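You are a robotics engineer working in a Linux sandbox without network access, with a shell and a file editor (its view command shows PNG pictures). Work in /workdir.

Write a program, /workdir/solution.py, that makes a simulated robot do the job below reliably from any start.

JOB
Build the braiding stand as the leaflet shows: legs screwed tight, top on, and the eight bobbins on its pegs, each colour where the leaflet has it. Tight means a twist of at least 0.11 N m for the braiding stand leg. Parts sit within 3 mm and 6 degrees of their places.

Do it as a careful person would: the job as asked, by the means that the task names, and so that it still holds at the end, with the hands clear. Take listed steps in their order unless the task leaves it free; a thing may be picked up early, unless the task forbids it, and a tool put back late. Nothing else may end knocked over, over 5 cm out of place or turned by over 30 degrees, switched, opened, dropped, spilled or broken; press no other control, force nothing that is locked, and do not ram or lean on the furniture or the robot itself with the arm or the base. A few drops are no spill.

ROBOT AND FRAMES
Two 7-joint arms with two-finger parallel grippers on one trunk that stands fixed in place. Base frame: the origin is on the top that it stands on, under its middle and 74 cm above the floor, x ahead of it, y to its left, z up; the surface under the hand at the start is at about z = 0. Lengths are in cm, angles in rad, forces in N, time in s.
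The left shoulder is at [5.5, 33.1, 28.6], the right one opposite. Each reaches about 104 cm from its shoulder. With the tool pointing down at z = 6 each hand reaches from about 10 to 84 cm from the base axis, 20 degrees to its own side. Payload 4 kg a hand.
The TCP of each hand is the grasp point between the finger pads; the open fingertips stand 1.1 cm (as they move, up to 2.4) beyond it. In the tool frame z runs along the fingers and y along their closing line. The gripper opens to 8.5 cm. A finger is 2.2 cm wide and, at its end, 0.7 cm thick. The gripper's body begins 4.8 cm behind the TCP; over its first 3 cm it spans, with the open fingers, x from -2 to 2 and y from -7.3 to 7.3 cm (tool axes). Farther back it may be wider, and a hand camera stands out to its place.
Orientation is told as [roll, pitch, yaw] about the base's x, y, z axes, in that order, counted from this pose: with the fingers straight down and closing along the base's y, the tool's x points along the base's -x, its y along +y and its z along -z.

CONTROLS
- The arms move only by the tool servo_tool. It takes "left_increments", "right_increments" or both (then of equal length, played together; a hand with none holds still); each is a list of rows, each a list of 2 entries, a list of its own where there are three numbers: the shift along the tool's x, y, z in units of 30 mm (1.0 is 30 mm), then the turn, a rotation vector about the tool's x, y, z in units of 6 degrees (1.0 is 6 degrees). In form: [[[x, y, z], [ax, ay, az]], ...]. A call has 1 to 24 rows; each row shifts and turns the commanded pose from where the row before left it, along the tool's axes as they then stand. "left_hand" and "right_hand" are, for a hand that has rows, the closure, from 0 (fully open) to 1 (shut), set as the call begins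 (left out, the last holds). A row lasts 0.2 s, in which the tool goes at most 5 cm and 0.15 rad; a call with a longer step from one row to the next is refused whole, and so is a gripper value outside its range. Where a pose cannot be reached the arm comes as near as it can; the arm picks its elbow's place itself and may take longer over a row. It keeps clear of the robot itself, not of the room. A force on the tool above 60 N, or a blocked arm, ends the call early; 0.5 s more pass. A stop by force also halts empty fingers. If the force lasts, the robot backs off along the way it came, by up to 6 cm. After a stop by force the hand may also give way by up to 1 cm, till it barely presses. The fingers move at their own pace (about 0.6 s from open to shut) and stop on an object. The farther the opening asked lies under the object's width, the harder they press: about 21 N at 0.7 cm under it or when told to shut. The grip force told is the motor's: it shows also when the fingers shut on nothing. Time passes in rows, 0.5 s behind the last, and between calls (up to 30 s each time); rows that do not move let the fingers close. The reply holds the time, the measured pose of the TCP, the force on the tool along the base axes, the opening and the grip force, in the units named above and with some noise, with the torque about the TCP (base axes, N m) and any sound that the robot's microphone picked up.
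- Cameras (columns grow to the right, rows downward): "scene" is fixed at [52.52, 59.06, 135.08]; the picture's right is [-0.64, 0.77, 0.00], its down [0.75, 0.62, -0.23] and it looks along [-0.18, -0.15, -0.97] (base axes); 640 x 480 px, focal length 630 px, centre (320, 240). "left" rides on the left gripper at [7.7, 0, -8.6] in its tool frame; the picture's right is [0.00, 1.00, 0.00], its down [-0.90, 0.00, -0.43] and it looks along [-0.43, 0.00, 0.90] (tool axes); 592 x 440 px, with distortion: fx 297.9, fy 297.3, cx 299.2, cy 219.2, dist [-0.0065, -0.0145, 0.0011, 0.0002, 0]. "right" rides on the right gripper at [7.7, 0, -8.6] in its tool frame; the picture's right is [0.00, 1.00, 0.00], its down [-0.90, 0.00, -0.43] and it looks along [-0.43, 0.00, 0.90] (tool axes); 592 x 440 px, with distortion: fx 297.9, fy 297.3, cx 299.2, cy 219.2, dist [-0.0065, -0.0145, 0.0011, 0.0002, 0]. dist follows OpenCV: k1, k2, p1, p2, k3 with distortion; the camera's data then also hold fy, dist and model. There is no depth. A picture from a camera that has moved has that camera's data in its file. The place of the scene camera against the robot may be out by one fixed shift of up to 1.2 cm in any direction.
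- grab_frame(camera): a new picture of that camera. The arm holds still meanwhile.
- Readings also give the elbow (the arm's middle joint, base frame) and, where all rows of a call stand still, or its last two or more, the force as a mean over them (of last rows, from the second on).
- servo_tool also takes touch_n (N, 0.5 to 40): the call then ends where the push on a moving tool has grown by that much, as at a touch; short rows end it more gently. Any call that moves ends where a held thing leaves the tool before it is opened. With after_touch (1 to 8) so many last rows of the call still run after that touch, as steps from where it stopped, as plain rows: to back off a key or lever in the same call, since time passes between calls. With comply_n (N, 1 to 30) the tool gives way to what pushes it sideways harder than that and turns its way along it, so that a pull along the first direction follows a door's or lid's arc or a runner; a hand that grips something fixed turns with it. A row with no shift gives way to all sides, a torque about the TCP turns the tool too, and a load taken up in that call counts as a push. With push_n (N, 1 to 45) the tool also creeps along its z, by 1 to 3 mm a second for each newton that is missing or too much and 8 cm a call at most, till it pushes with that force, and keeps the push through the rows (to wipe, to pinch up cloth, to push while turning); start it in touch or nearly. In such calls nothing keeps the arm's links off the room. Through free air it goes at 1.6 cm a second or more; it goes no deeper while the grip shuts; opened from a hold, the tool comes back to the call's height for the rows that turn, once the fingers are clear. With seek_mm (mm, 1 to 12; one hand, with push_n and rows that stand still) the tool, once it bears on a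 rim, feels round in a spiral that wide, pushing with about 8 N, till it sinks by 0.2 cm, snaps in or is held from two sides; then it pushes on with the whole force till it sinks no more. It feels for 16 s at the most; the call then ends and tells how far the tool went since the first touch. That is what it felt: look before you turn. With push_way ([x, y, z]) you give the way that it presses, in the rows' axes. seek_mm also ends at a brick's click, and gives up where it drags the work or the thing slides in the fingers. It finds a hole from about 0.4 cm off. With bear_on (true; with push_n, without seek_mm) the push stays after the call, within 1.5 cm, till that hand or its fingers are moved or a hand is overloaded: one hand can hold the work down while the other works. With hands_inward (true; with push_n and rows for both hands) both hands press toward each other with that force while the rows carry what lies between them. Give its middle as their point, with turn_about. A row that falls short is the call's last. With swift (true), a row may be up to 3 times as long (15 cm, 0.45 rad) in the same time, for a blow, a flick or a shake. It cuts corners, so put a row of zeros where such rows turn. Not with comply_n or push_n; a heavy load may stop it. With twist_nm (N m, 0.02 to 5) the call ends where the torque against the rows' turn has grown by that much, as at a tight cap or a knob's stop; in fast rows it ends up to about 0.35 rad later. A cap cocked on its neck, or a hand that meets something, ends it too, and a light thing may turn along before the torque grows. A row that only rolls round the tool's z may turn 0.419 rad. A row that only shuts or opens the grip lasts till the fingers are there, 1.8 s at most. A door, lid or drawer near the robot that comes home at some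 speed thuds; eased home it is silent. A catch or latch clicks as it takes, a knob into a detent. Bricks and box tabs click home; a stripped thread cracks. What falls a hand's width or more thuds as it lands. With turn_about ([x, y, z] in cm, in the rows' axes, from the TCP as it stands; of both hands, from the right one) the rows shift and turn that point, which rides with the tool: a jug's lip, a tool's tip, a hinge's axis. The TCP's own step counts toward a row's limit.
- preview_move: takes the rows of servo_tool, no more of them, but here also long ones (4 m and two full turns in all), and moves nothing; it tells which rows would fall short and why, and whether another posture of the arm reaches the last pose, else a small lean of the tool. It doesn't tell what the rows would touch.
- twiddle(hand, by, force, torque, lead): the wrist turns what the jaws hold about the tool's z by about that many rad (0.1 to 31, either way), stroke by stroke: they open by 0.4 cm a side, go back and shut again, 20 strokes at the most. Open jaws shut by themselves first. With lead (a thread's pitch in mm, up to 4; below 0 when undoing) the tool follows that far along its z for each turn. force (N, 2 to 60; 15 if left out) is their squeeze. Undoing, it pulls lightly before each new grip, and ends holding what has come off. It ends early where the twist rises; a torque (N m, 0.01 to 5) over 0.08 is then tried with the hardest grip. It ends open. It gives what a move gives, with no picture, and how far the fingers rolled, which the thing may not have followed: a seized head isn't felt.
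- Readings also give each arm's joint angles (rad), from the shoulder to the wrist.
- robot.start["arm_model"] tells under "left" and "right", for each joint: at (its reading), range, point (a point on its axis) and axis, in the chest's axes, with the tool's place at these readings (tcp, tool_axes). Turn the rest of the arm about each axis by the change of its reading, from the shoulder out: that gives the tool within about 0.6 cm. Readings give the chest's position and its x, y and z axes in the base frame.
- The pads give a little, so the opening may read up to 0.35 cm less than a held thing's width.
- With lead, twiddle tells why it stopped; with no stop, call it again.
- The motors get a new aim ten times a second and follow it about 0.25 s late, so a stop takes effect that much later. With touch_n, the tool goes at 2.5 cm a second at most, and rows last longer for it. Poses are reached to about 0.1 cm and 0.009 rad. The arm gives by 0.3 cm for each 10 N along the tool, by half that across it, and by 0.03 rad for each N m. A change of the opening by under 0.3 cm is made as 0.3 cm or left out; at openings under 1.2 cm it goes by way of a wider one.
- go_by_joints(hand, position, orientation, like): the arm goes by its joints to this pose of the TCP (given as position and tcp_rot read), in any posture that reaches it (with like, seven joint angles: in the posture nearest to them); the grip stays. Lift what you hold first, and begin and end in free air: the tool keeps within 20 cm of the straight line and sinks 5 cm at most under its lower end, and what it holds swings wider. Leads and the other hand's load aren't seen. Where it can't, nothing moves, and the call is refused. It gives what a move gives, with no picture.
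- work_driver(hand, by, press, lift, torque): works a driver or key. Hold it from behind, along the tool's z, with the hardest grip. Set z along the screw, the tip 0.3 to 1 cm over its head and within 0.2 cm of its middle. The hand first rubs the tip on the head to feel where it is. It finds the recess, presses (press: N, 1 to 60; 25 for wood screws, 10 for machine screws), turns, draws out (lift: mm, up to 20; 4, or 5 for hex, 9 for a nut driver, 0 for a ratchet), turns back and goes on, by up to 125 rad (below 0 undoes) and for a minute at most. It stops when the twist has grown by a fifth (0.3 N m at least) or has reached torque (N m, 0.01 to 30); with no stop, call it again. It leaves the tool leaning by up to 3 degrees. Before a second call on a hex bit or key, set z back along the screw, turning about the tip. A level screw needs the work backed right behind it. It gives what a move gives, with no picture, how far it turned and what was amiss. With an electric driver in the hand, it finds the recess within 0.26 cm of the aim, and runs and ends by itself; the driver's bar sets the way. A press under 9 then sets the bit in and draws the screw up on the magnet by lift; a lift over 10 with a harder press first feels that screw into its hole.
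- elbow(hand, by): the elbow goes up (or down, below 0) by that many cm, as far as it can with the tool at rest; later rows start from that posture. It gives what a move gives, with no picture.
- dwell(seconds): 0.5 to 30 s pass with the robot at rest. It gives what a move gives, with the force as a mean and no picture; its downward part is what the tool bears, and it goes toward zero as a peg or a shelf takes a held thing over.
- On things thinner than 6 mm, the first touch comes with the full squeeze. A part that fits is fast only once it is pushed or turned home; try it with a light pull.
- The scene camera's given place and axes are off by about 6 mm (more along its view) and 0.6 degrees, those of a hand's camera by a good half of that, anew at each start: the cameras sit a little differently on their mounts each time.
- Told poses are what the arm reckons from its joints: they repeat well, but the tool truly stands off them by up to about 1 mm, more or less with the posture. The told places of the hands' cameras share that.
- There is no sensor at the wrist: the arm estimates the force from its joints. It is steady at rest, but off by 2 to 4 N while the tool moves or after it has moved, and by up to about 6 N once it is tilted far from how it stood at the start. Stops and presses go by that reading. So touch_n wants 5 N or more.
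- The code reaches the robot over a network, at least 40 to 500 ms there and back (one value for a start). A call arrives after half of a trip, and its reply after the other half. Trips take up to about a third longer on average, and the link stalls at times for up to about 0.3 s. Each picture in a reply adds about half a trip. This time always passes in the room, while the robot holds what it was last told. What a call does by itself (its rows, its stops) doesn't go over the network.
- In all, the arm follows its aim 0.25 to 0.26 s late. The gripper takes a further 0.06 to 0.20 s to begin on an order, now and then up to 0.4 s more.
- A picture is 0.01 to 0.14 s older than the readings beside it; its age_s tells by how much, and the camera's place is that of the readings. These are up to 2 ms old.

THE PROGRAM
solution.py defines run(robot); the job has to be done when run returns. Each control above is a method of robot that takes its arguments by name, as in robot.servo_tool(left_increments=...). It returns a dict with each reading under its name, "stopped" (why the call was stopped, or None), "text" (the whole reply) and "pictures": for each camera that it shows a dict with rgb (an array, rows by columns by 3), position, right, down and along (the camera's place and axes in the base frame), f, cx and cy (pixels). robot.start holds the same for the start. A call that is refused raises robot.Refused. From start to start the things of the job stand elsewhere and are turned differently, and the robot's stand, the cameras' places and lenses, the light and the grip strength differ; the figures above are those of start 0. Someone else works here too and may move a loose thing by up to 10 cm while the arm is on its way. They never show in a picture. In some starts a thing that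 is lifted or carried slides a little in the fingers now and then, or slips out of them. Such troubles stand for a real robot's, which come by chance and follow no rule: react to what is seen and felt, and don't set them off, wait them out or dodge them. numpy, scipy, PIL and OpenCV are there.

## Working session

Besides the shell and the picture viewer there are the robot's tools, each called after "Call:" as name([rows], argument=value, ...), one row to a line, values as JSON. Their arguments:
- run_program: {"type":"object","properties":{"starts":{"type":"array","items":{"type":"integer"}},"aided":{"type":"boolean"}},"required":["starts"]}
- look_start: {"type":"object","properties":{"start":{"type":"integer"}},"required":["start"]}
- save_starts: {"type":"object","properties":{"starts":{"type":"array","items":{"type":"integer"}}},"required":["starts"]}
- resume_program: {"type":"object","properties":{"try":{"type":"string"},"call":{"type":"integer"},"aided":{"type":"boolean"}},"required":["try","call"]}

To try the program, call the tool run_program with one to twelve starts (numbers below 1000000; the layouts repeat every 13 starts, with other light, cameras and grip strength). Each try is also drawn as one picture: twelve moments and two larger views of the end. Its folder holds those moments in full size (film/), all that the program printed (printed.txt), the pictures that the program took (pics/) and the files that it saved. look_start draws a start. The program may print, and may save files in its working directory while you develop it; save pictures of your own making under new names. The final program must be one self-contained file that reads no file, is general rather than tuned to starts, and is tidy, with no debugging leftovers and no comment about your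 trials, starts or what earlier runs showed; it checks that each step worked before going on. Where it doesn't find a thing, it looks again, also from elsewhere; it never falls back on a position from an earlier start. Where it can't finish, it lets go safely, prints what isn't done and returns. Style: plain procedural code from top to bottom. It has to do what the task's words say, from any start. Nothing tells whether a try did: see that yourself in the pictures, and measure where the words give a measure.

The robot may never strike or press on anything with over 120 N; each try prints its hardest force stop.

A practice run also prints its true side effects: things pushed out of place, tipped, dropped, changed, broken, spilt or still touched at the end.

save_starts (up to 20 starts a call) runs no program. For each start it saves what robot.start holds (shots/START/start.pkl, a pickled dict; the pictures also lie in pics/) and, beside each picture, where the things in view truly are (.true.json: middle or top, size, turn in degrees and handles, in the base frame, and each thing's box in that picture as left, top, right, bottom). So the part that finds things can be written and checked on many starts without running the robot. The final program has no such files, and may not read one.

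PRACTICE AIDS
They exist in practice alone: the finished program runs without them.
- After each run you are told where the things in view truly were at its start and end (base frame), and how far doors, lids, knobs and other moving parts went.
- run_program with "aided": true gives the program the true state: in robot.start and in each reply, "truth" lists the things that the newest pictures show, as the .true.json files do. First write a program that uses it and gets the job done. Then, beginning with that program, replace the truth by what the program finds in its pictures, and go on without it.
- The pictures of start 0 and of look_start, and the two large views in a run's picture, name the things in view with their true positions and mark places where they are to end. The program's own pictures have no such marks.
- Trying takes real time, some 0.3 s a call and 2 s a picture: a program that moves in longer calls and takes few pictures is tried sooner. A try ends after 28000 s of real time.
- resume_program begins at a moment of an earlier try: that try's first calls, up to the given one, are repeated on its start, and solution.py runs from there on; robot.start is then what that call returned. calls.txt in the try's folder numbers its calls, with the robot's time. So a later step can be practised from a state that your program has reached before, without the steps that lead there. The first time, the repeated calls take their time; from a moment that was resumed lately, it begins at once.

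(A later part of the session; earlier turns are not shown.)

Call:
run_program(starts=[600,601,602,603,604,605,606,607,608,609,610,611], aided=true)

```text
start 600: the program ran to its end; ended at 853 s after 284 calls; force stops 0; side effects: none; picture: runs/021_start600/film.png
truly, at the start (base frame, cm): braiding stand foot middle [28.1, 34.4, 2.3], turned 91.0 degrees; braiding stand top middle [32.5, 9.5, 0.8], turned 116.0 degrees; braiding bobbin middle [21.1, 59.6, 2.1], turned 89.0 degrees; braiding bobbin middle [34.2, 52.8, 2.1], turned 129.0 degrees; braiding bobbin middle [27.7, 59.5, 2.1], turned 169.0 degrees; braiding bobbin middle [14.4, 53.0, 2.1], turned -151.0 degrees; braiding bobbin middle [34.3, 59.4, 2.1], turned -111.0 degrees; braiding bobbin middle [14.5, 59.6, 2.1], turned -71.0 degrees; braiding bobbin middle [21.0, 53.0, 2.1], turned -31.0 degrees; braiding bobbin middle [27.6, 52.9, 2.1], turned 9.0 degrees; braiding stand leg middle [15.8, 9.1, 11.1], turned 104.0 degrees; braiding stand leg middle [9.6, 7.5, 11.1], turned 104.0 degrees; braiding stand leg middle [14.2, 15.3, 11.1], turned 104.0 degrees; braiding stand leg middle [8.0, 13.7, 11.1], turned 104.0 degrees; bobbin tray middle [24.3, 56.2, 0.7], turned 89.0 degrees; stand leg rack middle [11.9, 11.4, 2.2], turned 104.0 degrees
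truly, at the end (base frame, cm): braiding stand foot middle [29.3, 34.8, 2.3], turned 87.0 degrees; braiding stand top middle [32.5, 9.5, 0.8], turned 116.0 degrees; braiding bobbin middle [21.1, 59.6, 2.1], turned 89.0 degrees; braiding bobbin middle [34.2, 52.8, 2.1], turned 129.0 degrees; braiding bobbin middle [23.6, 50.7, 2.6], turned 144.0 degrees; braiding bobbin middle [20.6, 31.7, 3.9], turned -147.0 degrees; braiding bobbin middle [34.3, 59.4, 2.1], turned -111.0 degrees; braiding bobbin middle [14.5, 59.6, 2.1], turned -71.0 degrees; braiding bobbin middle [20.8, 53.2, 2.1], turned -31.0 degrees; braiding bobbin middle [27.6, 52.9, 2.1], turned 9.0 degrees; braiding stand leg middle [25.8, 38.7, 11.4], turned -160.0 degrees; braiding stand leg middle [32.8, 31.0, 11.4], turned 153.0 degrees; braiding stand leg middle [33.1, 38.3, 11.4], turned -166.0 degrees; braiding stand leg middle [25.4, 31.3, 11.4], turned -144.0 degrees; bobbin tray middle [24.3, 56.2, 0.7], turned 89.0 degrees; swift arm middle [38.5, -35.5, 1.0], turned 87.0 degrees
!! slip of ('bobbin', 4) at [16.3 46.  20.2] tilt 2.0
Trouble in mount_bobbin: the arm stopped on its way: the held thing left the tool (injected)
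!! slip of ('bobbin', 3) at [24.9 51.6  8. ] tilt 1.0
Trouble in mount_bobbin: the arm stopped on its way: the held thing left the tool (injected)
Trouble in mount_bobbin: the hand cannot get at the bobbin
Trouble in mount_bobbin: the hand cannot get at the bobbin
Trouble in mount_bobbin: the hand cannot get at the bobbin
Trouble in mount_bobbin: the hand cannot get at the bobbin
Trouble in mount_bobbin: the hand cannot get at the bobbin
Trouble in mount_bobbin: the hand cannot get at the bobbin
Gave up, since mount_bobbin keeps failing. Not done: mount_bobbin 3, mount_bobbin 2, mount_bobbin 1, mount_bobbin 0, mount_bobbin 7, mount_bobbin 6, mount_bobbin 5, mount_top 0

start 601: the program ran to its end; ended at 785 s after 246 calls; force stops 0; side effects: none; picture: runs/021_start601/film.png
truly, at the start (base frame, cm): braiding stand foot middle [26.5, 38.5, 2.3], turned 91.0 degrees; braiding stand top middle [30.4, 9.3, 0.8], turned 128.0 degrees; braiding bobbin middle [23.3, 64.4, 2.1], turned 92.0 degrees; braiding bobbin middle [36.7, 58.3, 2.1], turned 132.0 degrees; braiding bobbin middle [29.8, 64.7, 2.1], turned 172.0 degrees; braiding bobbin middle [16.9, 57.6, 2.1], turned -148.0 degrees; braiding bobbin middle [36.4, 64.9, 2.1], turned -108.0 degrees; braiding bobbin middle [16.7, 64.2, 2.1], turned -68.0 degrees; braiding bobbin middle [23.5, 57.8, 2.1], turned -28.0 degrees; braiding bobbin middle [30.1, 58.1, 2.1], turned 12.0 degrees; braiding stand leg middle [11.4, 14.1, 11.1], turned 95.0 degrees; braiding stand leg middle [5.0, 13.6, 11.1], turned 95.0 degrees; braiding stand leg middle [10.9, 20.5, 11.1], turned 95.0 degrees; braiding stand leg middle [4.5, 20.0, 11.1], turned 95.0 degrees; bobbin tray middle [26.7, 61.3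, 0.7], turned 92.0 degrees; swift knob middle [23.0, -25.5, 1.0], turned 90.0 degrees
truly, at the end (base frame, cm): braiding stand foot middle [27.7, 38.4, 2.3], turned 80.0 degrees; braiding stand top middle [30.4, 9.3, 0.8], turned 128.0 degrees; braiding bobbin middle [22.7, 63.3, 2.1], turned 92.0 degrees; braiding bobbin middle [36.1, 57.1, 2.1], turned 132.0 degrees; braiding bobbin middle [29.5, 60.5, 2.2], turned -104.0 degrees; braiding bobbin middle [16.3, 56.4, 2.1], turned -148.0 degrees; braiding bobbin middle [35.9, 63.8, 2.1], turned -108.0 degrees; braiding bobbin middle [16.0, 63.0, 2.1], turned -68.0 degrees; braiding bobbin middle [22.7, 56.5, 2.1], turned -28.0 degrees; braiding bobbin middle [29.6, 56.8, 2.1], turned 12.0 degrees; braiding stand leg middle [24.7, 42.7, 11.4], turned -158.0 degrees; braiding stand leg middle [32.0, 41.4, 11.4], turned -156.0 degrees; braiding stand leg middle [23.4, 35.4, 11.4], turned -156.0 degrees; braiding stand leg middle [30.7, 34.1, 11.4], turned -142.0 degrees; bobbin tray middle [26.1, 60.2, 0.7], turned 92.0 degrees; swift arm middle [38.5, -30.5, 1.0], turned 87.0 degrees
!! slip of ('bobbin', 4) at [26.9 59.2  7.6] tilt 0.0
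Trouble in mount_bobbin: the arm stopped on its way: the held thing left the tool (injected)
Trouble in mount_bobbin: the bobbin is not in the fingers as it was
Trouble in mount_bobbin: the bobbin is not in the fingers as it was
Trouble in mount_bobbin: the bobbin is not in the fingers as it was
Trouble in mount_bobbin: it found no way there; nothing moved
Trouble in mount_bobbin: it found no way there; nothing moved
Trouble in mount_bobbin: it found no way there; nothing moved
Gave up, since mount_bobbin keeps failing. Not done: mount_bobbin 4, mount_bobbin 3, mount_bobbin 2, mount_bobbin 1, mount_bobbin 0, mount_bobbin 7, mount_bobbin 6, mount_bobbin 5, mount_top 0

start 602: the program ran to its end; ended at 990 s after 395 calls; force stops 0; side effects: none; picture: runs/021_start602/film.png
truly, at the start (base frame, cm): braiding stand foot middle [24.6, 39.4, 2.3], turned 90.0 degrees; braiding stand top middle [30.8, 10.3, 0.8], turned 111.0 degrees; braiding bobbin middle [20.2, 65.5, 2.1], turned 93.0 degrees; braiding bobbin middle [33.7, 59.6, 2.1], turned 133.0 degrees; braiding bobbin middle [26.8, 65.9, 2.1], turned 173.0 degrees; braiding bobbin middle [13.9, 58.6, 2.1], turned -147.0 degrees; braiding bobbin middle [33.4, 66.2, 2.1], turned -107.0 degrees; braiding bobbin middle [13.6, 65.2, 2.1], turned -67.0 degrees; braiding bobbin middle [20.5, 59.0, 2.1], turned -27.0 degrees; braiding bobbin middle [27.1, 59.3, 2.1], turned 13.0 degrees; braiding stand leg middle [16.2, 10.9, 11.1], turned 92.0 degrees; braiding stand leg middle [9.8, 10.7, 11.1], turned 92.0 degrees; braiding stand leg middle [16.0, 17.3, 11.1], turned 92.0 degrees; braiding stand leg middle [9.6, 17.1, 11.1], turned 92.0 degrees; bobbin tray middle [23.7, 62.4,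 0.7], turned 93.0 degrees; stand leg rack middle [12.9, 14.0, 2.2], turned 92.0 degrees
truly, at the end (base frame, cm): braiding stand foot middle [26.0, 40.0, 2.3], turned 88.0 degrees; braiding stand top middle [26.0, 40.0, 21.0], turned -92.0 degrees; braiding bobbin middle [22.8, 48.6, 3.9], turned 41.0 degrees; braiding bobbin middle [29.9, 48.3, 3.9], turned 134.0 degrees; braiding bobbin middle [17.4, 36.8, 3.9], turned -172.0 degrees; braiding bobbin middle [29.2, 31.4, 3.9], turned -128.0 degrees; braiding bobbin middle [34.7, 43.1, 3.9], turned -67.0 degrees; braiding bobbin middle [34.4, 36.1, 3.9], turned -143.0 degrees; braiding stand leg middle [22.5, 43.8, 11.4], turned -142.0 degrees; braiding stand leg middle [22.2, 36.4, 11.4], turned -145.0 degrees; braiding stand leg middle [29.8, 43.5, 11.4], turned -154.0 degrees; braiding stand leg middle [29.5, 36.1, 11.4], turned -149.0 degrees; bobbin tray middle [23.7, 62.4, 0.7], turned 93.0 degrees; swift arm middle [38.5, -30.5, 1.0], turned 87.0 degrees; swift knob middle [23.0, -25.5, 1.0], turned 90.0 degrees
!! slip of ('bobbin', 1) at [29.8 48.4  7. ] tilt 0.0
!! slip of ('bobbin', 7) at [35.9 51.2  7.8] tilt 0.0
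Trouble in mount_bobbin: the arm stopped on its way: the held thing left the tool (injected)
Trouble in mount_top: the top is not where it was
!! slip of ('top', 0) at [30.7 24.7 24.8] tilt 1.0
Trouble in mount_top: the arm stopped on its way: the held thing left the tool (injected)
The braiding stand is built.

start 603: the program ran to its end; ended at 972 s after 409 calls; force stops 0; side effects: none; picture: runs/021_start603/film.png
truly, at the start (base frame, cm): braiding stand foot middle [24.1, 33.2, 2.3], turned 89.0 degrees; braiding stand top middle [34.4, 7.4, 0.8], turned 109.0 degrees; braiding bobbin middle [13.8, 60.6, 2.1], turned 81.0 degrees; braiding bobbin middle [25.7, 51.9, 2.1], turned 121.0 degrees; braiding bobbin middle [20.3, 59.5, 2.1], turned 161.0 degrees; braiding bobbin middle [6.2, 55.1, 2.1], turned -159.0 degrees; braiding bobbin middle [26.8, 58.5, 2.1], turned -119.0 degrees; braiding bobbin middle [7.3, 61.7, 2.1], turned -79.0 degrees; braiding bobbin middle [12.7, 54.1, 2.1], turned -39.0 degrees; braiding bobbin middle [19.2, 53.0, 2.1], turned 1.0 degrees; braiding stand leg middle [16.2, 7.7, 11.1], turned 84.0 degrees; braiding stand leg middle [9.9, 8.4, 11.1], turned 84.0 degrees; braiding stand leg middle [16.9, 14.1, 11.1], turned 84.0 degrees; braiding stand leg middle [10.5, 14.7, 11.1], turned 84.0 degrees; bobbin tray middle [16.5, 56.8, 0.7], turned 81.0 degrees; stand leg rack middle [13.4, 11.2, 2.2], turned 84.0 degrees
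truly, at the end (base frame, cm): braiding stand foot middle [26.9, 32.0, 2.3], turned 88.0 degrees; braiding stand top middle [27.0, 32.0, 21.0], turned 178.0 degrees; braiding bobbin middle [30.7, 40.4, 3.9], turned 25.0 degrees; braiding bobbin middle [23.7, 40.6, 3.9], turned 113.0 degrees; braiding bobbin middle [18.6, 35.8, 3.9], turned 105.0 degrees; braiding bobbin middle [18.3, 28.8, 3.9], turned 93.0 degrees; braiding bobbin middle [23.1, 23.6, 3.9], turned 83.0 degrees; braiding bobbin middle [30.2, 23.4, 3.9], turned 178.0 degrees; braiding bobbin middle [35.3, 28.2, 3.9], turned -94.0 degrees; braiding bobbin middle [35.5, 35.2, 3.9], turned -61.0 degrees; braiding stand leg middle [30.7, 35.5, 11.4], turned -169.0 degrees; braiding stand leg middle [23.1, 28.4, 11.4], turned -177.0 degrees; braiding stand leg middle [23.4, 35.8, 11.4], turned -171.0 degrees; braiding stand leg middle [30.5, 28.2, 11.4], turned -179.0 degrees; bobbin tray middle [16.4, 56.8, 0.7], turned 81.0 degrees; swift arm middle [38.5, -35.5, 1.0], turned 87.0 degrees
!! slip of ('bobbin', 0) at [35.  41.8  8.4] tilt 3.0
Trouble in mount_bobbin: the arm stopped on its way: the held thing left the tool (injected)
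!! slip of ('bobbin', 5) at [31.9 52.   7.7] tilt 4.0
Trouble in mount_bobbin: the arm stopped on its way: the held thing left the tool (injected)
!! slip of ('top', 0) at [32.5 16.  24.7] tilt 1.0
Trouble in mount_top: the arm stopped on its way: the held thing left the tool (injected)
The braiding stand is built.

start 604: the program ran to its end; ended at 1316 s after 513 calls; force stops 0; side effects: none; picture: runs/021_start604/film.png
truly, at the start (base frame, cm): braiding stand foot middle [27.2, 38.4, 2.3], turned 93.0 degrees; braiding stand top middle [31.8, 13.6, 0.8], turned 109.0 degrees; braiding bobbin middle [16.6, 64.7, 2.1], turned 96.0 degrees; braiding bobbin middle [30.4, 59.4, 2.1], turned 136.0 degrees; braiding bobbin middle [23.2, 65.3, 2.1], turned 176.0 degrees; braiding bobbin middle [10.7, 57.4, 2.1], turned -144.0 degrees; braiding bobbin middle [29.8, 66.0, 2.1], turned -104.0 degrees; braiding bobbin middle [10.1, 64.0, 2.1], turned -64.0 degrees; braiding bobbin middle [17.3, 58.1, 2.1], turned -24.0 degrees; braiding bobbin middle [23.9, 58.8, 2.1], turned 16.0 degrees; braiding stand leg middle [14.4, 12.0, 11.1], turned 75.0 degrees; braiding stand leg middle [8.2, 13.6, 11.1], turned 75.0 degrees; braiding stand leg middle [16.0, 18.1, 11.1], turned 75.0 degrees; braiding stand leg middle [9.9, 19.8, 11.1], turned 75.0 degrees; braiding stand leaflet middle [-11.1, 50.5, 13.3], turned 91.0 degrees; bobbin tray middle [20.3, 61.7, 0.7], turned 96.0 degrees
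truly, at the end (base frame, cm): braiding stand foot middle [29.8, 36.5, 2.3], turned 86.0 degrees; braiding stand top middle [29.8, 36.6, 21.0], turned 176.0 degrees; braiding bobbin middle [33.8, 44.8, 3.9], turned 44.0 degrees; braiding bobbin middle [26.8, 45.2, 3.9], turned 133.0 degrees; braiding bobbin middle [21.5, 40.6, 3.9], turned -172.0 degrees; braiding bobbin middle [21.0, 33.6, 3.9], turned 123.0 degrees; braiding bobbin middle [32.7, 27.8, 3.9], turned -150.0 degrees; braiding bobbin middle [25.8, 28.3, 3.9], turned -82.0 degrees; braiding bobbin middle [38.5, 39.5, 3.9], turned 132.0 degrees; braiding bobbin middle [38.1, 32.5, 3.9], turned -30.0 degrees; braiding stand leg middle [26.3, 40.4, 11.4], turned -167.0 degrees; braiding stand leg middle [25.9, 33.1, 11.4], turned -165.0 degrees; braiding stand leg middle [33.7, 40.0, 11.4], turned 179.0 degrees; braiding stand leg middle [33.2, 32.6, 11.4], turned 175.0 degrees; bobbin tray middle [20.7, 61.5, 0.7], turned 98.0 degrees; swift arm middle [38.5, -30.5, 1.0], turned 87.0 degrees
!! slip of ('bobbin', 0) at [21.7 56.9  7.8] tilt 1.0
Trouble in mount_bobbin: the arm stopped on its way: the held thing left the tool (injected)
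Trouble in mount_bobbin: the bobbin does not sit where it belongs
!! slip of ('bobbin', 5) at [17.5 41.1 20.2] tilt 1.0
Trouble in mount_bobbin: the arm stopped on its way: the held thing left the tool (injected)
Trouble in mount_bobbin: the bobbin needs another grip
Trouble in mount_bobbin: it found no way there; nothing moved
Trouble in mount_bobbin: the arm stopped on its way: stopped in row 7 (left hand): the arm was blocked (forearm on something outside); the commanded pose is now the measured one
!! slip of ('top', 0) at [31.7 15.8 24.8] tilt 0.0
Trouble in mount_top: the arm stopped on its way: the held thing left the tool (injected)
The braiding stand is built.

start 605: the program ran to its end; ended at 924 s after 404 calls; force stops 0; side effects: none; picture: runs/021_start605/film.png
truly, at the start (base frame, cm): braiding stand foot middle [24.5, 38.0, 2.3], turned 90.0 degrees; braiding stand top middle [31.1, 10.7, 0.8], turned 112.0 degrees; braiding bobbin middle [19.2, 64.9, 2.1], turned 103.0 degrees; braiding bobbin middle [33.5, 61.3, 2.1], turned 143.0 degrees; braiding bobbin middle [25.7, 66.3, 2.1], turned -177.0 degrees; braiding bobbin middle [14.2, 57.0, 2.1], turned -137.0 degrees; braiding bobbin middle [32.1, 67.7, 2.1], turned -97.0 degrees; braiding bobbin middle [12.8, 63.4, 2.1], turned -57.0 degrees; braiding bobbin middle [20.7, 58.4, 2.1], turned -17.0 degrees; braiding bobbin middle [27.1, 59.9, 2.1], turned 23.0 degrees; braiding stand leg middle [15.1, 11.9, 11.1], turned 108.0 degrees; braiding stand leg middle [9.0, 9.9, 11.1], turned 108.0 degrees; braiding stand leg middle [13.1, 18.0, 11.1], turned 108.0 degrees; braiding stand leg middle [7.0, 16.0, 11.1], turned 108.0 degrees; bobbin tray middle [23.2,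 62.4, 0.7], turned 103.0 degrees; stand leg rack middle [11.0, 14.0, 2.2], turned 108.0 degrees
truly, at the end (base frame, cm): braiding stand foot middle [27.7, 38.9, 2.3], turned 87.0 degrees; braiding stand top middle [27.7, 38.9, 21.0], turned 177.0 degrees; braiding bobbin middle [31.7, 47.2, 3.9], turned 134.0 degrees; braiding bobbin middle [19.0, 35.8, 3.9], turned -174.0 degrees; braiding bobbin middle [19.4, 42.9, 3.9], turned -138.0 degrees; braiding bobbin middle [23.7, 30.6, 3.9], turned -117.0 degrees; braiding bobbin middle [30.7, 30.2, 3.9], turned 55.0 degrees; braiding bobbin middle [36.4, 41.9, 3.9], turned -65.0 degrees; braiding bobbin middle [36.0, 34.9, 3.9], turned -9.0 degrees; braiding stand leg middle [24.2, 42.8, 11.4], turned -151.0 degrees; braiding stand leg middle [31.6, 42.4, 11.4], turned -123.0 degrees; braiding stand leg middle [23.8, 35.4, 11.4], turned -156.0 degrees; braiding stand leg middle [31.1, 35.0, 11.4], turned -125.0 degrees; bobbin tray middle [23.0, 62.1, 0.7], turned 103.0 degrees; swift arm middle [38.5, -30.5, 1.0], turned 87.0 degrees; swift knob middle [23.0, -25.5, 1.0], turned 90.0 degrees
!! slip of ('bobbin', 2) at [23.9 49.8  7.9] tilt 0.0
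Trouble in mount_bobbin: the arm stopped on its way: the held thing left the tool (injected)
!! slip of ('bobbin', 6) at [29.3 57.6  7.1] tilt 8.0
Trouble in mount_bobbin: the arm stopped on its way: the held thing left the tool (injected)
Trouble in mount_top: the top is not where it was
!! slip of ('top', 0) at [28.9 13.8 19.5] tilt 1.0
Trouble in mount_top: the arm stopped on its way: the held thing left the tool (injected)
The braiding stand is built.

start 606: the program ran to its end; ended at 931 s after 413 calls; force stops 0; side effects: none; picture: runs/021_start606/film.png
truly, at the start (base frame, cm): braiding stand foot middle [24.5, 38.0, 2.3], turned 90.0 degrees; braiding stand top middle [32.4, 11.3, 0.8], turned 104.0 degrees; braiding bobbin middle [16.7, 64.6, 2.1], turned 82.0 degrees; braiding bobbin middle [28.9, 56.3, 2.1], turned 122.0 degrees; braiding bobbin middle [23.3, 63.7, 2.1], turned 162.0 degrees; braiding bobbin middle [9.3, 59.0, 2.1], turned -158.0 degrees; braiding bobbin middle [29.8, 62.8, 2.1], turned -118.0 degrees; braiding bobbin middle [10.2, 65.6, 2.1], turned -78.0 degrees; braiding bobbin middle [15.8, 58.1, 2.1], turned -38.0 degrees; braiding bobbin middle [22.4, 57.2, 2.1], turned 2.0 degrees; braiding stand leg middle [13.7, 13.8, 11.1], turned 89.0 degrees; braiding stand leg middle [7.3, 14.0, 11.1], turned 89.0 degrees; braiding stand leg middle [13.8, 20.2, 11.1], turned 89.0 degrees; braiding stand leg middle [7.4, 20.4, 11.1], turned 89.0 degrees; bobbin tray middle [19.6, 60.9, 0.7], turned 82.0 degrees; swift knob middle [23.0, -25.5, 1.0], turned 90.0 degrees
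truly, at the end (base frame, cm): braiding stand foot middle [27.5, 39.4, 2.3], turned 87.0 degrees; braiding stand top middle [27.6, 39.3, 21.0], turned 177.0 degrees; braiding bobbin middle [24.5, 48.0, 3.9], turned 42.0 degrees; braiding bobbin middle [31.5, 47.7, 3.9], turned 92.0 degrees; braiding bobbin middle [19.2, 43.3, 3.9], turned 11.0 degrees; braiding bobbin middle [30.6, 30.7, 3.9], turned -146.0 degrees; braiding bobbin middle [35.8, 35.4, 3.9], turned -94.0 degrees; braiding bobbin middle [36.2, 42.4, 3.9], turned -38.0 degrees; braiding stand leg middle [24.1, 43.2, 11.4], turned -144.0 degrees; braiding stand leg middle [31.4, 42.8, 11.4], turned -132.0 degrees; braiding stand leg middle [23.7, 35.9, 11.4], turned -171.0 degrees; braiding stand leg middle [31.0, 35.5, 11.4], turned -156.0 degrees; bobbin tray middle [19.6, 60.9, 0.7], turned 82.0 degrees; swift arm middle [38.5, -30.5, 1.0], turned 87.0 degrees; swift knob middle [23.0, -25.5, 1.0], turned 90.0 degrees
!! slip of ('bobbin', 3) at [12.4 54.1  7.5] tilt 1.0
Trouble in mount_bobbin: the arm stopped on its way: the held thing left the tool (injected)
!! slip of ('bobbin', 1) at [29.6 54.   7.4] tilt 0.0
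Trouble in mount_bobbin: the arm stopped on its way: the held thing left the tool (injected)
!! slip of ('top', 0) at [32.3 11.3 19.5] tilt 0.0
Trouble in mount_top: the arm stopped on its way: the held thing left the tool (injected)
The braiding stand is built.

start 607: the program ran to its end; ended at 809 s after 269 calls; force stops 0; side effects: none; picture: runs/021_start607/film.png
truly, at the start (base frame, cm): braiding stand foot middle [24.5, 38.0, 2.3], turned 90.0 degrees; braiding stand top middle [33.9, 14.2, 0.8], turned 113.0 degrees; braiding bobbin middle [18.8, 63.8, 2.1], turned 85.0 degrees; braiding bobbin middle [31.4, 56.1, 2.1], turned 125.0 degrees; braiding bobbin middle [25.4, 63.2, 2.1], turned 165.0 degrees; braiding bobbin middle [11.6, 57.8, 2.1], turned -155.0 degrees; braiding bobbin middle [32.0, 62.6, 2.1], turned -115.0 degrees; braiding bobbin middle [12.2, 64.4, 2.1], turned -75.0 degrees; braiding bobbin middle [18.2, 57.2, 2.1], turned -35.0 degrees; braiding bobbin middle [24.8, 56.7, 2.1], turned 5.0 degrees; braiding stand leg middle [17.8, 11.0, 11.1], turned 82.0 degrees; braiding stand leg middle [11.5, 11.9, 11.1], turned 82.0 degrees; braiding stand leg middle [18.7, 17.4, 11.1], turned 82.0 degrees; braiding stand leg middle [12.3, 18.2, 11.1], turned 82.0 degrees; bobbin tray middle [21.8, 60.2, 0.7], turned 85.0 degrees; stand leg rack middle [15.1, 14.6, 2.2], turned 82.0 degrees
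truly, at the end (base frame, cm): braiding stand foot middle [31.6, 35.6, 2.3], turned 118.0 degrees; braiding stand top middle [33.9, 14.2, 0.8], turned 113.0 degrees; braiding bobbin middle [18.8, 63.8, 2.1], turned 85.0 degrees; braiding bobbin middle [31.4, 56.1, 2.1], turned 125.0 degrees; braiding bobbin middle [21.8, 55.5, 2.2], turned 39.0 degrees; braiding bobbin middle [25.7, 28.5, 3.9], turned 130.0 degrees; braiding bobbin middle [32.0, 62.6, 2.1], turned -115.0 degrees; braiding bobbin middle [12.2, 64.4, 2.1], turned -75.0 degrees; braiding bobbin middle [18.2, 57.4, 2.1], turned -34.0 degrees; braiding bobbin middle [25.3, 57.1, 2.1], turned 3.0 degrees; braiding stand leg middle [33.1, 40.6, 11.4], turned -136.0 degrees; braiding stand leg middle [30.1, 30.6, 11.4], turned -133.0 degrees; braiding stand leg middle [26.6, 37.1, 11.4], turned -131.0 degrees; braiding stand leg middle [36.6, 34.1, 11.4], turned -132.0 degrees; bobbin tray middle [21.8, 60.2, 0.7], turned 85.0 degrees; swift arm middle [38.5, -30.5, 1.0], turned 87.0 degrees
!! slip of ('bobbin', 4) at [19.3 44.3  8.6] tilt 1.0
Trouble in mount_bobbin: the arm stopped on its way: the held thing left the tool (injected)
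Trouble in mount_bobbin: the hand cannot get at the bobbin
Trouble in mount_bobbin: the hand cannot get at the bobbin
Trouble in mount_bobbin: the hand cannot get at the bobbin
Trouble in mount_bobbin: the hand cannot get at the bobbin
Trouble in mount_bobbin: the hand cannot get at the bobbin
Trouble in mount_bobbin: the hand cannot get at the bobbin
Trouble in mount_bobbin: the hand cannot get at the bobbin
Gave up, since mount_bobbin keeps failing. Not done: mount_bobbin 3, mount_bobbin 2, mount_bobbin 1, mount_bobbin 0, mount_bobbin 7, mount_bobbin 6, mount_bobbin 5, mount_top 0

start 608: the program ran to its end; ended at 1099 s after 440 calls; force stops 0; side effects: none; picture: runs/021_start608/film.png
truly, at the start (base frame, cm): braiding stand foot middle [24.1, 32.8, 2.3], turned 90.0 degrees; braiding stand top middle [29.5, 7.3, 0.8], turned 100.0 degrees; braiding bobbin middle [19.7, 59.5, 2.1], turned 83.0 degrees; braiding bobbin middle [32.0, 51.3, 2.1], turned 123.0 degrees; braiding bobbin middle [26.3, 58.7, 2.1], turned 163.0 degrees; braiding bobbin middle [12.4, 53.7, 2.1], turned -157.0 degrees; braiding bobbin middle [32.8, 57.9, 2.1], turned -117.0 degrees; braiding bobbin middle [13.2, 60.3, 2.1], turned -77.0 degrees; braiding bobbin middle [18.9, 52.9, 2.1], turned -37.0 degrees; braiding bobbin middle [25.5, 52.1, 2.1], turned 3.0 degrees; braiding stand leg middle [12.7, 9.7, 11.1], turned 93.0 degrees; braiding stand leg middle [6.3, 9.3, 11.1], turned 93.0 degrees; braiding stand leg middle [12.4, 16.1, 11.1], turned 93.0 degrees; braiding stand leg middle [6.0, 15.7, 11.1], turned 93.0 degrees; bobbin tray middle [22.6, 55.8, 0.7], turned 83.0 degrees; stand leg rack middle [9.3, 12.7, 2.2], turned 93.0 degrees
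truly, at the end (base frame, cm): braiding stand foot middle [27.2, 31.6, 2.3], turned 89.0 degrees; braiding stand top middle [27.3, 31.6, 21.0], turned 179.0 degrees; braiding bobbin middle [30.8, 40.1, 3.9], turned 23.0 degrees; braiding bobbin middle [23.8, 40.1, 3.9], turned 132.0 degrees; braiding bobbin middle [18.8, 35.2, 3.9], turned 14.0 degrees; braiding bobbin middle [30.7, 23.1, 3.9], turned -165.0 degrees; braiding bobbin middle [23.6, 23.1, 3.9], turned -125.0 degrees; braiding bobbin middle [35.7, 28.0, 3.9], turned -76.0 degrees; braiding bobbin middle [35.8, 35.0, 3.9], turned -28.0 degrees; braiding stand leg middle [23.6, 35.3, 11.4], turned -168.0 degrees; braiding stand leg middle [30.9, 27.9, 11.4], turned 118.0 degrees; braiding stand leg middle [30.9, 35.3, 11.4], turned -172.0 degrees; braiding stand leg middle [23.5, 28.0, 11.4], turned -177.0 degrees; bobbin tray middle [22.5, 56.6, 0.7], turned 80.0 degrees; swift arm middle [38.5, -35.5, 1.0], turned 87.0 degrees; swift knob middle [23.0, -30.5, 1.0], turned 90.0 degrees
!! slip of ('bobbin', 3) at [19. 36.  8.] tilt 0.0
Trouble in mount_bobbin: the arm stopped on its way: the held thing left the tool (injected)
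Trouble in mount_bobbin: the arm stopped on its way: stopped in row 14 (left hand): the held thing left the tool; the commanded pose is now the measured one
!! slip of ('bobbin', 5) at [18.3 40.9 21.9] tilt 0.0
Trouble in mount_bobbin: the arm stopped on its way: the held thing left the tool (injected)
!! slip of ('top', 0) at [29.7 14.9 24.9] tilt 0.0
Trouble in mount_top: the arm stopped on its way: the held thing left the tool (injected)
The braiding stand is built.

start 609: the program ran to its end; ended at 1068 s after 414 calls; force stops 0; side effects: none; picture: runs/021_start609/film.png
truly, at the start (base frame, cm): braiding stand foot middle [27.9, 28.1, 2.3], turned 89.0 degrees; braiding stand top middle [32.0, -0.5, 0.8], turned 98.0 degrees; braiding bobbin middle [25.6, 56.7, 2.1], turned 79.0 degrees; braiding bobbin middle [37.3, 47.7, 2.1], turned 119.0 degrees; braiding bobbin middle [32.0, 55.4, 2.1], turned 159.0 degrees; braiding bobbin middle [17.8, 51.4, 2.1], turned -161.0 degrees; braiding bobbin middle [38.5, 54.2, 2.1], turned -121.0 degrees; braiding bobbin middle [19.1, 57.9, 2.1], turned -81.0 degrees; braiding bobbin middle [24.3, 50.2, 2.1], turned -41.0 degrees; braiding bobbin middle [30.8, 48.9, 2.1], turned -1.0 degrees; braiding stand leg middle [16.4, 1.7, 11.1], turned 98.0 degrees; braiding stand leg middle [10.1, 0.7, 11.1], turned 98.0 degrees; braiding stand leg middle [15.5, 8.0, 11.1], turned 98.0 degrees; braiding stand leg middle [9.2, 7.1, 11.1], turned 98.0 degrees; bobbin tray middle [28.2, 52.8, 0.7], turned 79.0 degrees; stand leg rack middle [12.8, 4.4, 2.2], turned 98.0 degrees
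truly, at the end (base frame, cm): braiding stand foot middle [30.7, 26.8, 2.3], turned 88.0 degrees; braiding stand top middle [30.7, 26.8, 21.0], turned 178.0 degrees; braiding bobbin middle [34.4, 35.2, 3.9], turned 107.0 degrees; braiding bobbin middle [22.1, 23.5, 3.9], turned 59.0 degrees; braiding bobbin middle [22.3, 30.6, 3.9], turned 145.0 degrees; braiding bobbin middle [33.9, 18.2, 3.9], turned -170.0 degrees; braiding bobbin middle [26.9, 18.4, 3.9], turned -172.0 degrees; braiding bobbin middle [39.3, 30.0, 3.9], turned -105.0 degrees; braiding bobbin middle [39.1, 23.0, 3.9], turned -53.0 degrees; braiding stand leg middle [27.1, 30.6, 11.4], turned 178.0 degrees; braiding stand leg middle [34.2, 23.0, 11.4], turned 151.0 degrees; braiding stand leg middle [34.4, 30.4, 11.4], turned -179.0 degrees; braiding stand leg middle [26.9, 23.2, 11.4], turned 129.0 degrees; bobbin tray middle [28.2, 52.8, 0.7], turned 79.0 degrees; swift arm middle [38.5, -40.5, 1.0], turned 87.0 degrees; swift knob middle [23.0, -35.5, 1.0], turned 90.0 degrees
!! slip of ('bobbin', 4) at [17.7 37.6 22. ] tilt 1.0
Trouble in mount_bobbin: the arm stopped on its way: the held thing left the tool (injected)
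!! slip of ('bobbin', 0) at [37.1 39.5  8.4] tilt 7.0
Trouble in mount_bobbin: the arm stopped on its way: the held thing left the tool (injected)
!! slip of ('top', 0) at [31.9 -0.4 19.4] tilt 0.0
Trouble in mount_top: the arm stopped on its way: the held thing left the tool (injected)
The braiding stand is built.

start 610: the program ran to its end; ended at 838 s after 257 calls; force stops 0; side effects: none; picture: runs/021_start610/film.png
truly, at the start (base frame, cm): braiding stand foot middle [24.5, 38.0, 2.3], turned 90.0 degrees; braiding stand top middle [31.4, 12.6, 0.8], turned 108.0 degrees; braiding bobbin middle [14.6, 62.3, 2.1], turned 90.0 degrees; braiding bobbin middle [27.8, 55.7, 2.1], turned 130.0 degrees; braiding bobbin middle [21.2, 62.3, 2.1], turned 170.0 degrees; braiding bobbin middle [8.0, 55.8, 2.1], turned -150.0 degrees; braiding bobbin middle [27.8, 62.3, 2.1], turned -110.0 degrees; braiding bobbin middle [8.0, 62.4, 2.1], turned -70.0 degrees; braiding bobbin middle [14.6, 55.7, 2.1], turned -30.0 degrees; braiding bobbin middle [21.2, 55.7, 2.1], turned 10.0 degrees; braiding stand leg middle [12.6, 10.8, 11.1], turned 74.0 degrees; braiding stand leg middle [6.4, 12.5, 11.1], turned 74.0 degrees; braiding stand leg middle [14.3, 16.9, 11.1], turned 74.0 degrees; braiding stand leg middle [8.2, 18.7, 11.1], turned 74.0 degrees; bobbin tray middle [17.9, 59.0, 0.7], turned 90.0 degrees; stand leg rack middle [10.4, 14.7, 2.2], turned 74.0 degrees
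truly, at the end (base frame, cm): braiding stand foot middle [26.1, 38.5, 2.3], turned 88.0 degrees; braiding stand top middle [31.4, 12.6, 0.8], turned 108.0 degrees; braiding bobbin middle [14.6, 62.3, 2.1], turned 90.0 degrees; braiding bobbin middle [27.8, 55.7, 2.1], turned 130.0 degrees; braiding bobbin middle [10.7, 38.1, 1.8], turned 65.0 degrees; braiding bobbin middle [17.5, 35.4, 3.9], turned -49.0 degrees; braiding bobbin middle [27.8, 62.3, 2.1], turned -110.0 degrees; braiding bobbin middle [8.0, 62.4, 2.1], turned -70.0 degrees; braiding bobbin middle [14.6, 55.7, 2.1], turned -30.0 degrees; braiding bobbin middle [21.2, 55.7, 2.1], turned 10.0 degrees; braiding stand leg middle [22.5, 42.4, 11.4], turned -151.0 degrees; braiding stand leg middle [22.3, 35.0, 11.4], turned 179.0 degrees; braiding stand leg middle [29.9, 42.1, 11.4], turned -166.0 degrees; braiding stand leg middle [29.6, 34.7, 11.4], turned -176.0 degrees; bobbin tray middle [17.9, 59.0, 0.7], turned 90.0 degrees; swift arm middle [38.5, -30.5, 1.0], turned 87.0 degrees
!! slip of ('bobbin', 3) at [18.9 48.6  8. ] tilt 0.0
Trouble in mount_bobbin: the arm stopped on its way: the held thing left the tool (injected)
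Trouble in mount_bobbin: the hand cannot get at the bobbin
Trouble in mount_bobbin: the hand cannot get at the bobbin
Trouble in mount_bobbin: the hand cannot get at the bobbin
Trouble in mount_bobbin: the hand cannot get at the bobbin
Trouble in mount_bobbin: the hand cannot get at the bobbin
Trouble in mount_bobbin: the hand cannot get at the bobbin
Gave up, since mount_bobbin keeps failing. Not done: mount_bobbin 3, mount_bobbin 2, mount_bobbin 1, mount_bobbin 0, mount_bobbin 7, mount_bobbin 6, mount_bobbin 5, mount_top 0

start 611: the program ran to its end; ended at 895 s after 356 calls; force stops 0; side effects: none; picture: runs/021_start611/film.png
truly, at the start (base frame, cm): braiding stand foot middle [24.5, 38.0, 2.3], turned 90.0 degrees; braiding stand top middle [30.7, 10.9, 0.8], turned 98.0 degrees; braiding bobbin middle [16.7, 64.6, 2.1], turned 102.0 degrees; braiding bobbin middle [31.0, 61.1, 2.1], turned 142.0 degrees; braiding bobbin middle [23.1, 66.1, 2.1], turned -178.0 degrees; braiding bobbin middle [11.6, 56.8, 2.1], turned -138.0 degrees; braiding bobbin middle [29.5, 67.5, 2.1], turned -98.0 degrees; braiding bobbin middle [10.2, 63.2, 2.1], turned -58.0 degrees; braiding bobbin middle [18.1, 58.2, 2.1], turned -18.0 degrees; braiding bobbin middle [24.5, 59.6, 2.1], turned 22.0 degrees; braiding stand leg middle [13.9, 15.0, 11.1], turned 111.0 degrees; braiding stand leg middle [7.9, 12.7, 11.1], turned 111.0 degrees; braiding stand leg middle [11.5, 21.0, 11.1], turned 111.0 degrees; braiding stand leg middle [5.6, 18.7, 11.1], turned 111.0 degrees; bobbin tray middle [20.6, 62.1, 0.7], turned 102.0 degrees; swift knob middle [23.0, -25.5, 1.0], turned 90.0 degrees
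truly, at the end (base frame, cm): braiding stand foot middle [26.9, 39.3, 2.3], turned 87.0 degrees; braiding stand top middle [26.9, 39.3, 21.0], turned 177.0 degrees; braiding bobbin middle [30.9, 47.6, 3.9], turned 53.0 degrees; braiding bobbin middle [23.8, 47.9, 3.9], turned 150.0 degrees; braiding bobbin middle [18.3, 36.2, 3.9], turned -168.0 degrees; braiding bobbin middle [18.6, 43.2, 3.9], turned -135.0 degrees; braiding bobbin middle [23.0, 31.0, 3.9], turned -121.0 degrees; braiding bobbin middle [30.0, 30.6, 3.9], turned -130.0 degrees; braiding bobbin middle [35.6, 42.4, 3.9], turned -70.0 degrees; braiding bobbin middle [35.3, 35.3, 3.9], turned -17.0 degrees; braiding stand leg middle [23.4, 43.2, 11.4], turned -154.0 degrees; braiding stand leg middle [30.8, 42.8, 11.4], turned -115.0 degrees; braiding stand leg middle [23.1, 35.8, 11.4], turned -162.0 degrees; braiding stand leg middle [30.4, 35.4, 11.4], turned -108.0 degrees; bobbin tray middle [20.6, 62.1, 0.7], turned 102.0 degrees; swift arm middle [38.5, -30.5, 1.0], turned 87.0 degrees
!! slip of ('bobbin', 3) at [18.6 43.3  7. ] tilt 0.0
!! slip of ('bobbin', 1) at [31.  47.7  7.9] tilt 0.0
Trouble in mount_bobbin: the arm stopped on its way: the held thing left the tool (injected)
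!! slip of ('top', 0) at [30.8 10.7 24.8] tilt 0.0
Trouble in mount_top: the arm stopped on its way: the held thing left the tool (injected)
The braiding stand is built.
```

```bash
cd /workdir; ls; wc -l src/*; cat src/a_head.py
```

```text
dev
pics
runs
shots
solution.py
src
start0
v
  101 src/a_head.py
  269 src/b_plan.py
  116 src/c_move.py
  145 src/d_see.py
  290 src/e_find.py
  475 src/f_steps.py
 1396 total
"""Build the braiding stand: four legs, eight bobbins, then the top.

The left arm does the work and finds everything with its own camera.
Lengths are in cm, angles in rad, all in the base frame unless said otherwise.

A "stance" is a tool pose with a level closing line: (x, y, z, azimuth, tilt).
The azimuth is the side that the camera is on; a negative tilt lifts that side.
A "post" is an upright cylinder: (x, y, radius, bottom, top). A "ball" is (x, y, z, radius).
A "thing" is a loose part with its colour and its pose (place and axes).
"""
from types import SimpleNamespace

import cv2
import numpy as np
from scipy.sparse import csr_matrix
from scipy.sparse.csgraph import dijkstra
from scipy.spatial.transform import Rotation

UP = np.array([0.0, 0.0, 1.0])
UPRIGHT = np.eye(3)

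# The kit.
FOOT_R, FOOT_H = 11.8, 2.2
LEG_CIRCLE, PEG_CIRCLE = 5.2, 9.21
PEG_R, PEG_TOP = 0.38, 4.6
LEG_BODY, STUD, TENON = 18.0, 1.1, 1.6
PITCH, THREAD = 0.125, 0.375
SEAT = FOOT_H + LEG_BODY
RACK_H, RACK_SHOULDER, TRAY_FLOOR = 4.4, 19.9, 0.4
QUARTERS = [(np.cos(angle), np.sin(angle)) for angle in np.radians(np.arange(45, 360, 90))]
EIGHTHS = [(np.cos(angle), np.sin(angle)) for angle in np.radians(np.arange(22.5, 360, 45))]

# The parts. A leg is measured from the shoulder under its tenon, the other parts from their undersides.
#   radius, low, high: its size          width, opening, lift: how it is gripped and lifted clear
#   seats: its places on the foot        within: how near to its seat it has to sit
#   shape: its edges, as posts           core: points that show its colour       balls: the room that it takes up
#   footing, play, sitting: how far it may shift and turn from where it is thought to be, when it stands loose,
#   is in the fingers or is on its seat
LEG = SimpleNamespace(
    name="leg", radius=1.1, low=-LEG_BODY - STUD, high=TENON, width=2.2, opening=4.4, lift=7.5, within=0.25,
    seats=np.array([(LEG_CIRCLE * x, LEG_CIRCLE * y, SEAT) for x, y in QUARTERS]),
    shape=np.array([(0, 0, 1.09, -17.9, -0.1), (0, 0, 0.5, 0, 1.39), (0, 0, 0.32, 1.6, 1.6)]),
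    core=np.array([(0, 0, z) for z in np.linspace(-17, 1, 10)]),
    balls=np.array([(0, 0, z, 1.2) for z in np.linspace(-17.9, 0.5, 14)]),
    footing=(0.3, 0.3, 0.1, 0.01, 0.01, 0), play=(0.2, 0.2, 0.3, 0.01, 0.01, 0), sitting=(0.02, 0.02, 0.5, 0, 0, 0))
BOBBIN = SimpleNamespace(
    name="bobbin", radius=1.8, low=0, high=3.4, width=3.6, opening=4.8, lift=5, within=0.35,
    seats=np.array([(PEG_CIRCLE * x, PEG_CIRCLE * y, FOOT_H) for x, y in EIGHTHS]),
    shape=np.array([(0, 0, 1.8, 2.95, 3.15), (0, 0, 1.6, 0.5, 2.9), (0, 0, 1.8, 0.25, 0.45)]
                   + [(0, 0, radius, 3.37, 3.37) for radius in (1.38, 0.65, 0.4)]),
    core=np.array([(x, y, z) for x, y in QUARTERS for z in (1.2, 2.2, 3.3)]),
    balls=np.array([(0, 0, 1.2, 1.9), (0, 0, 2.2, 1.9)]),
    footing=(0.3, 0.3, 0.2, 0, 0, 0), play=(0.2, 0.2, 0.3, 0.02, 0.02, 0), sitting=(0.1, 0.1, 0.3, 0, 0, 0))
TOP = SimpleNamespace(
    name="top", radius=7.8, low=0, high=1.6, width=5.9, opening=7.2, lift=5, within=0.3,
    seats=np.array([(0, 0, SEAT)]),
    shape=np.array([(0, 0, 7.78, 0.3, 1.45), (0, 0, 2.57, 1.58, 1.58)]
                   + [(LEG_CIRCLE * x, LEG_CIRCLE * y, 0.53, 1.58, 1.58) for x, y in QUARTERS]),
    core=np.array([(r * x, r * y, 1.6) for x, y in EIGHTHS for r in (3.4, 7)]),
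    balls=np.array([(r * np.cos(a), r * np.sin(a), 0.8, 1.6) for r in (3, 6.6) for a in np.arange(0, 6.2, 0.39)]),
    footing=(0.5, 0.5, 0, 0, 0, 0.05), play=(0.3, 0.3, 0.3, 0.02, 0.02, 0.02), sitting=(0.1, 0.1, 0.3, 0.02, 0.02, 0.02))
ANY_WAY = (0.4, 0.4, 0.2, 0.08, 0.08, 0.08)

# The work: the order of inserts and pegs, the twist for the legs (N m), and how often a step is tried.
HOLE_ORDER, PEG_ORDER = (1, 0, 2, 3), (4, 3, 2, 1, 0, 7, 6, 5)
TWIST = 0.15
TRIES = 7

# The arm.
UPPER_ARM, FOREARM, WRIST = 42.1, 31.4, 30.95
FULL_OPENING = 8.5
DOWN_POSE = np.diag([-1.0, 1.0, -1.0])
STILL = [[0, 0, 0], [0, 0, 0]]
ALL_ROUND = np.radians(np.arange(0, 360, 4))

# The grips: how far under its shoulder a leg is held, a bobbin's place between the pads and the height
# at which it is held, and the distance from the top's middle and the height at which the top is held.
LEG_GRIP = 1.4
PINCH, BOBBIN_GRIP = (0, 0, 1.6), 2.1
BOBBIN_TILTS = np.radians([-64, -58, -52, -46, -40, -34, -28])
TOP_GRIP, TOP_GRIP_Z = 4.73, 2.07

# Where the hand looks from: (bearing from the shoulder in degrees, distance, height), and stances for the leaflet.
LOOKOUTS = [(10, 25, 32), (-45, 25, 36), (-78, 23, 36), (62, 28, 32),
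            (-22, 33, 33), (40, 36, 32), (85, 32, 30), (-62, 34, 37)]
READING_STANCES = [(14, 53, 23, 0.15, 0.75), (17, 48, 26, 0.0, 0.7), (14, 58, 22, 0.45, 0.8)]

# The pictures: each colour's range of hue and its least saturation, and the contrast of a faint edge.
HUES = {"wood": (11, 40, 0.16), "yellow": (41, 68, 0.3), "green": (90, 160, 0.22),
        "blue": (205, 250, 0.3), "red": (-22, 10, 0.3)}
FAINT = 0.12
# How the leaflet's printed colours differ from the brown that they stand on.
INKS = {"yellow": (0.35, 0.46, -0.81), "blue": (-0.65, -0.1, 0.75),
        "red": (0.78, -0.6, -0.18), "green": (-0.76, 0.64, 0.12)}
# The part of the table that is searched.
CELL = 0.25
TABLE = np.dstack(np.meshgrid(np.arange(-4, 50, CELL), np.arange(-22, 82, CELL), 0.0, indexing="ij"))


class Trouble(Exception):
    """A step did not work."""
```

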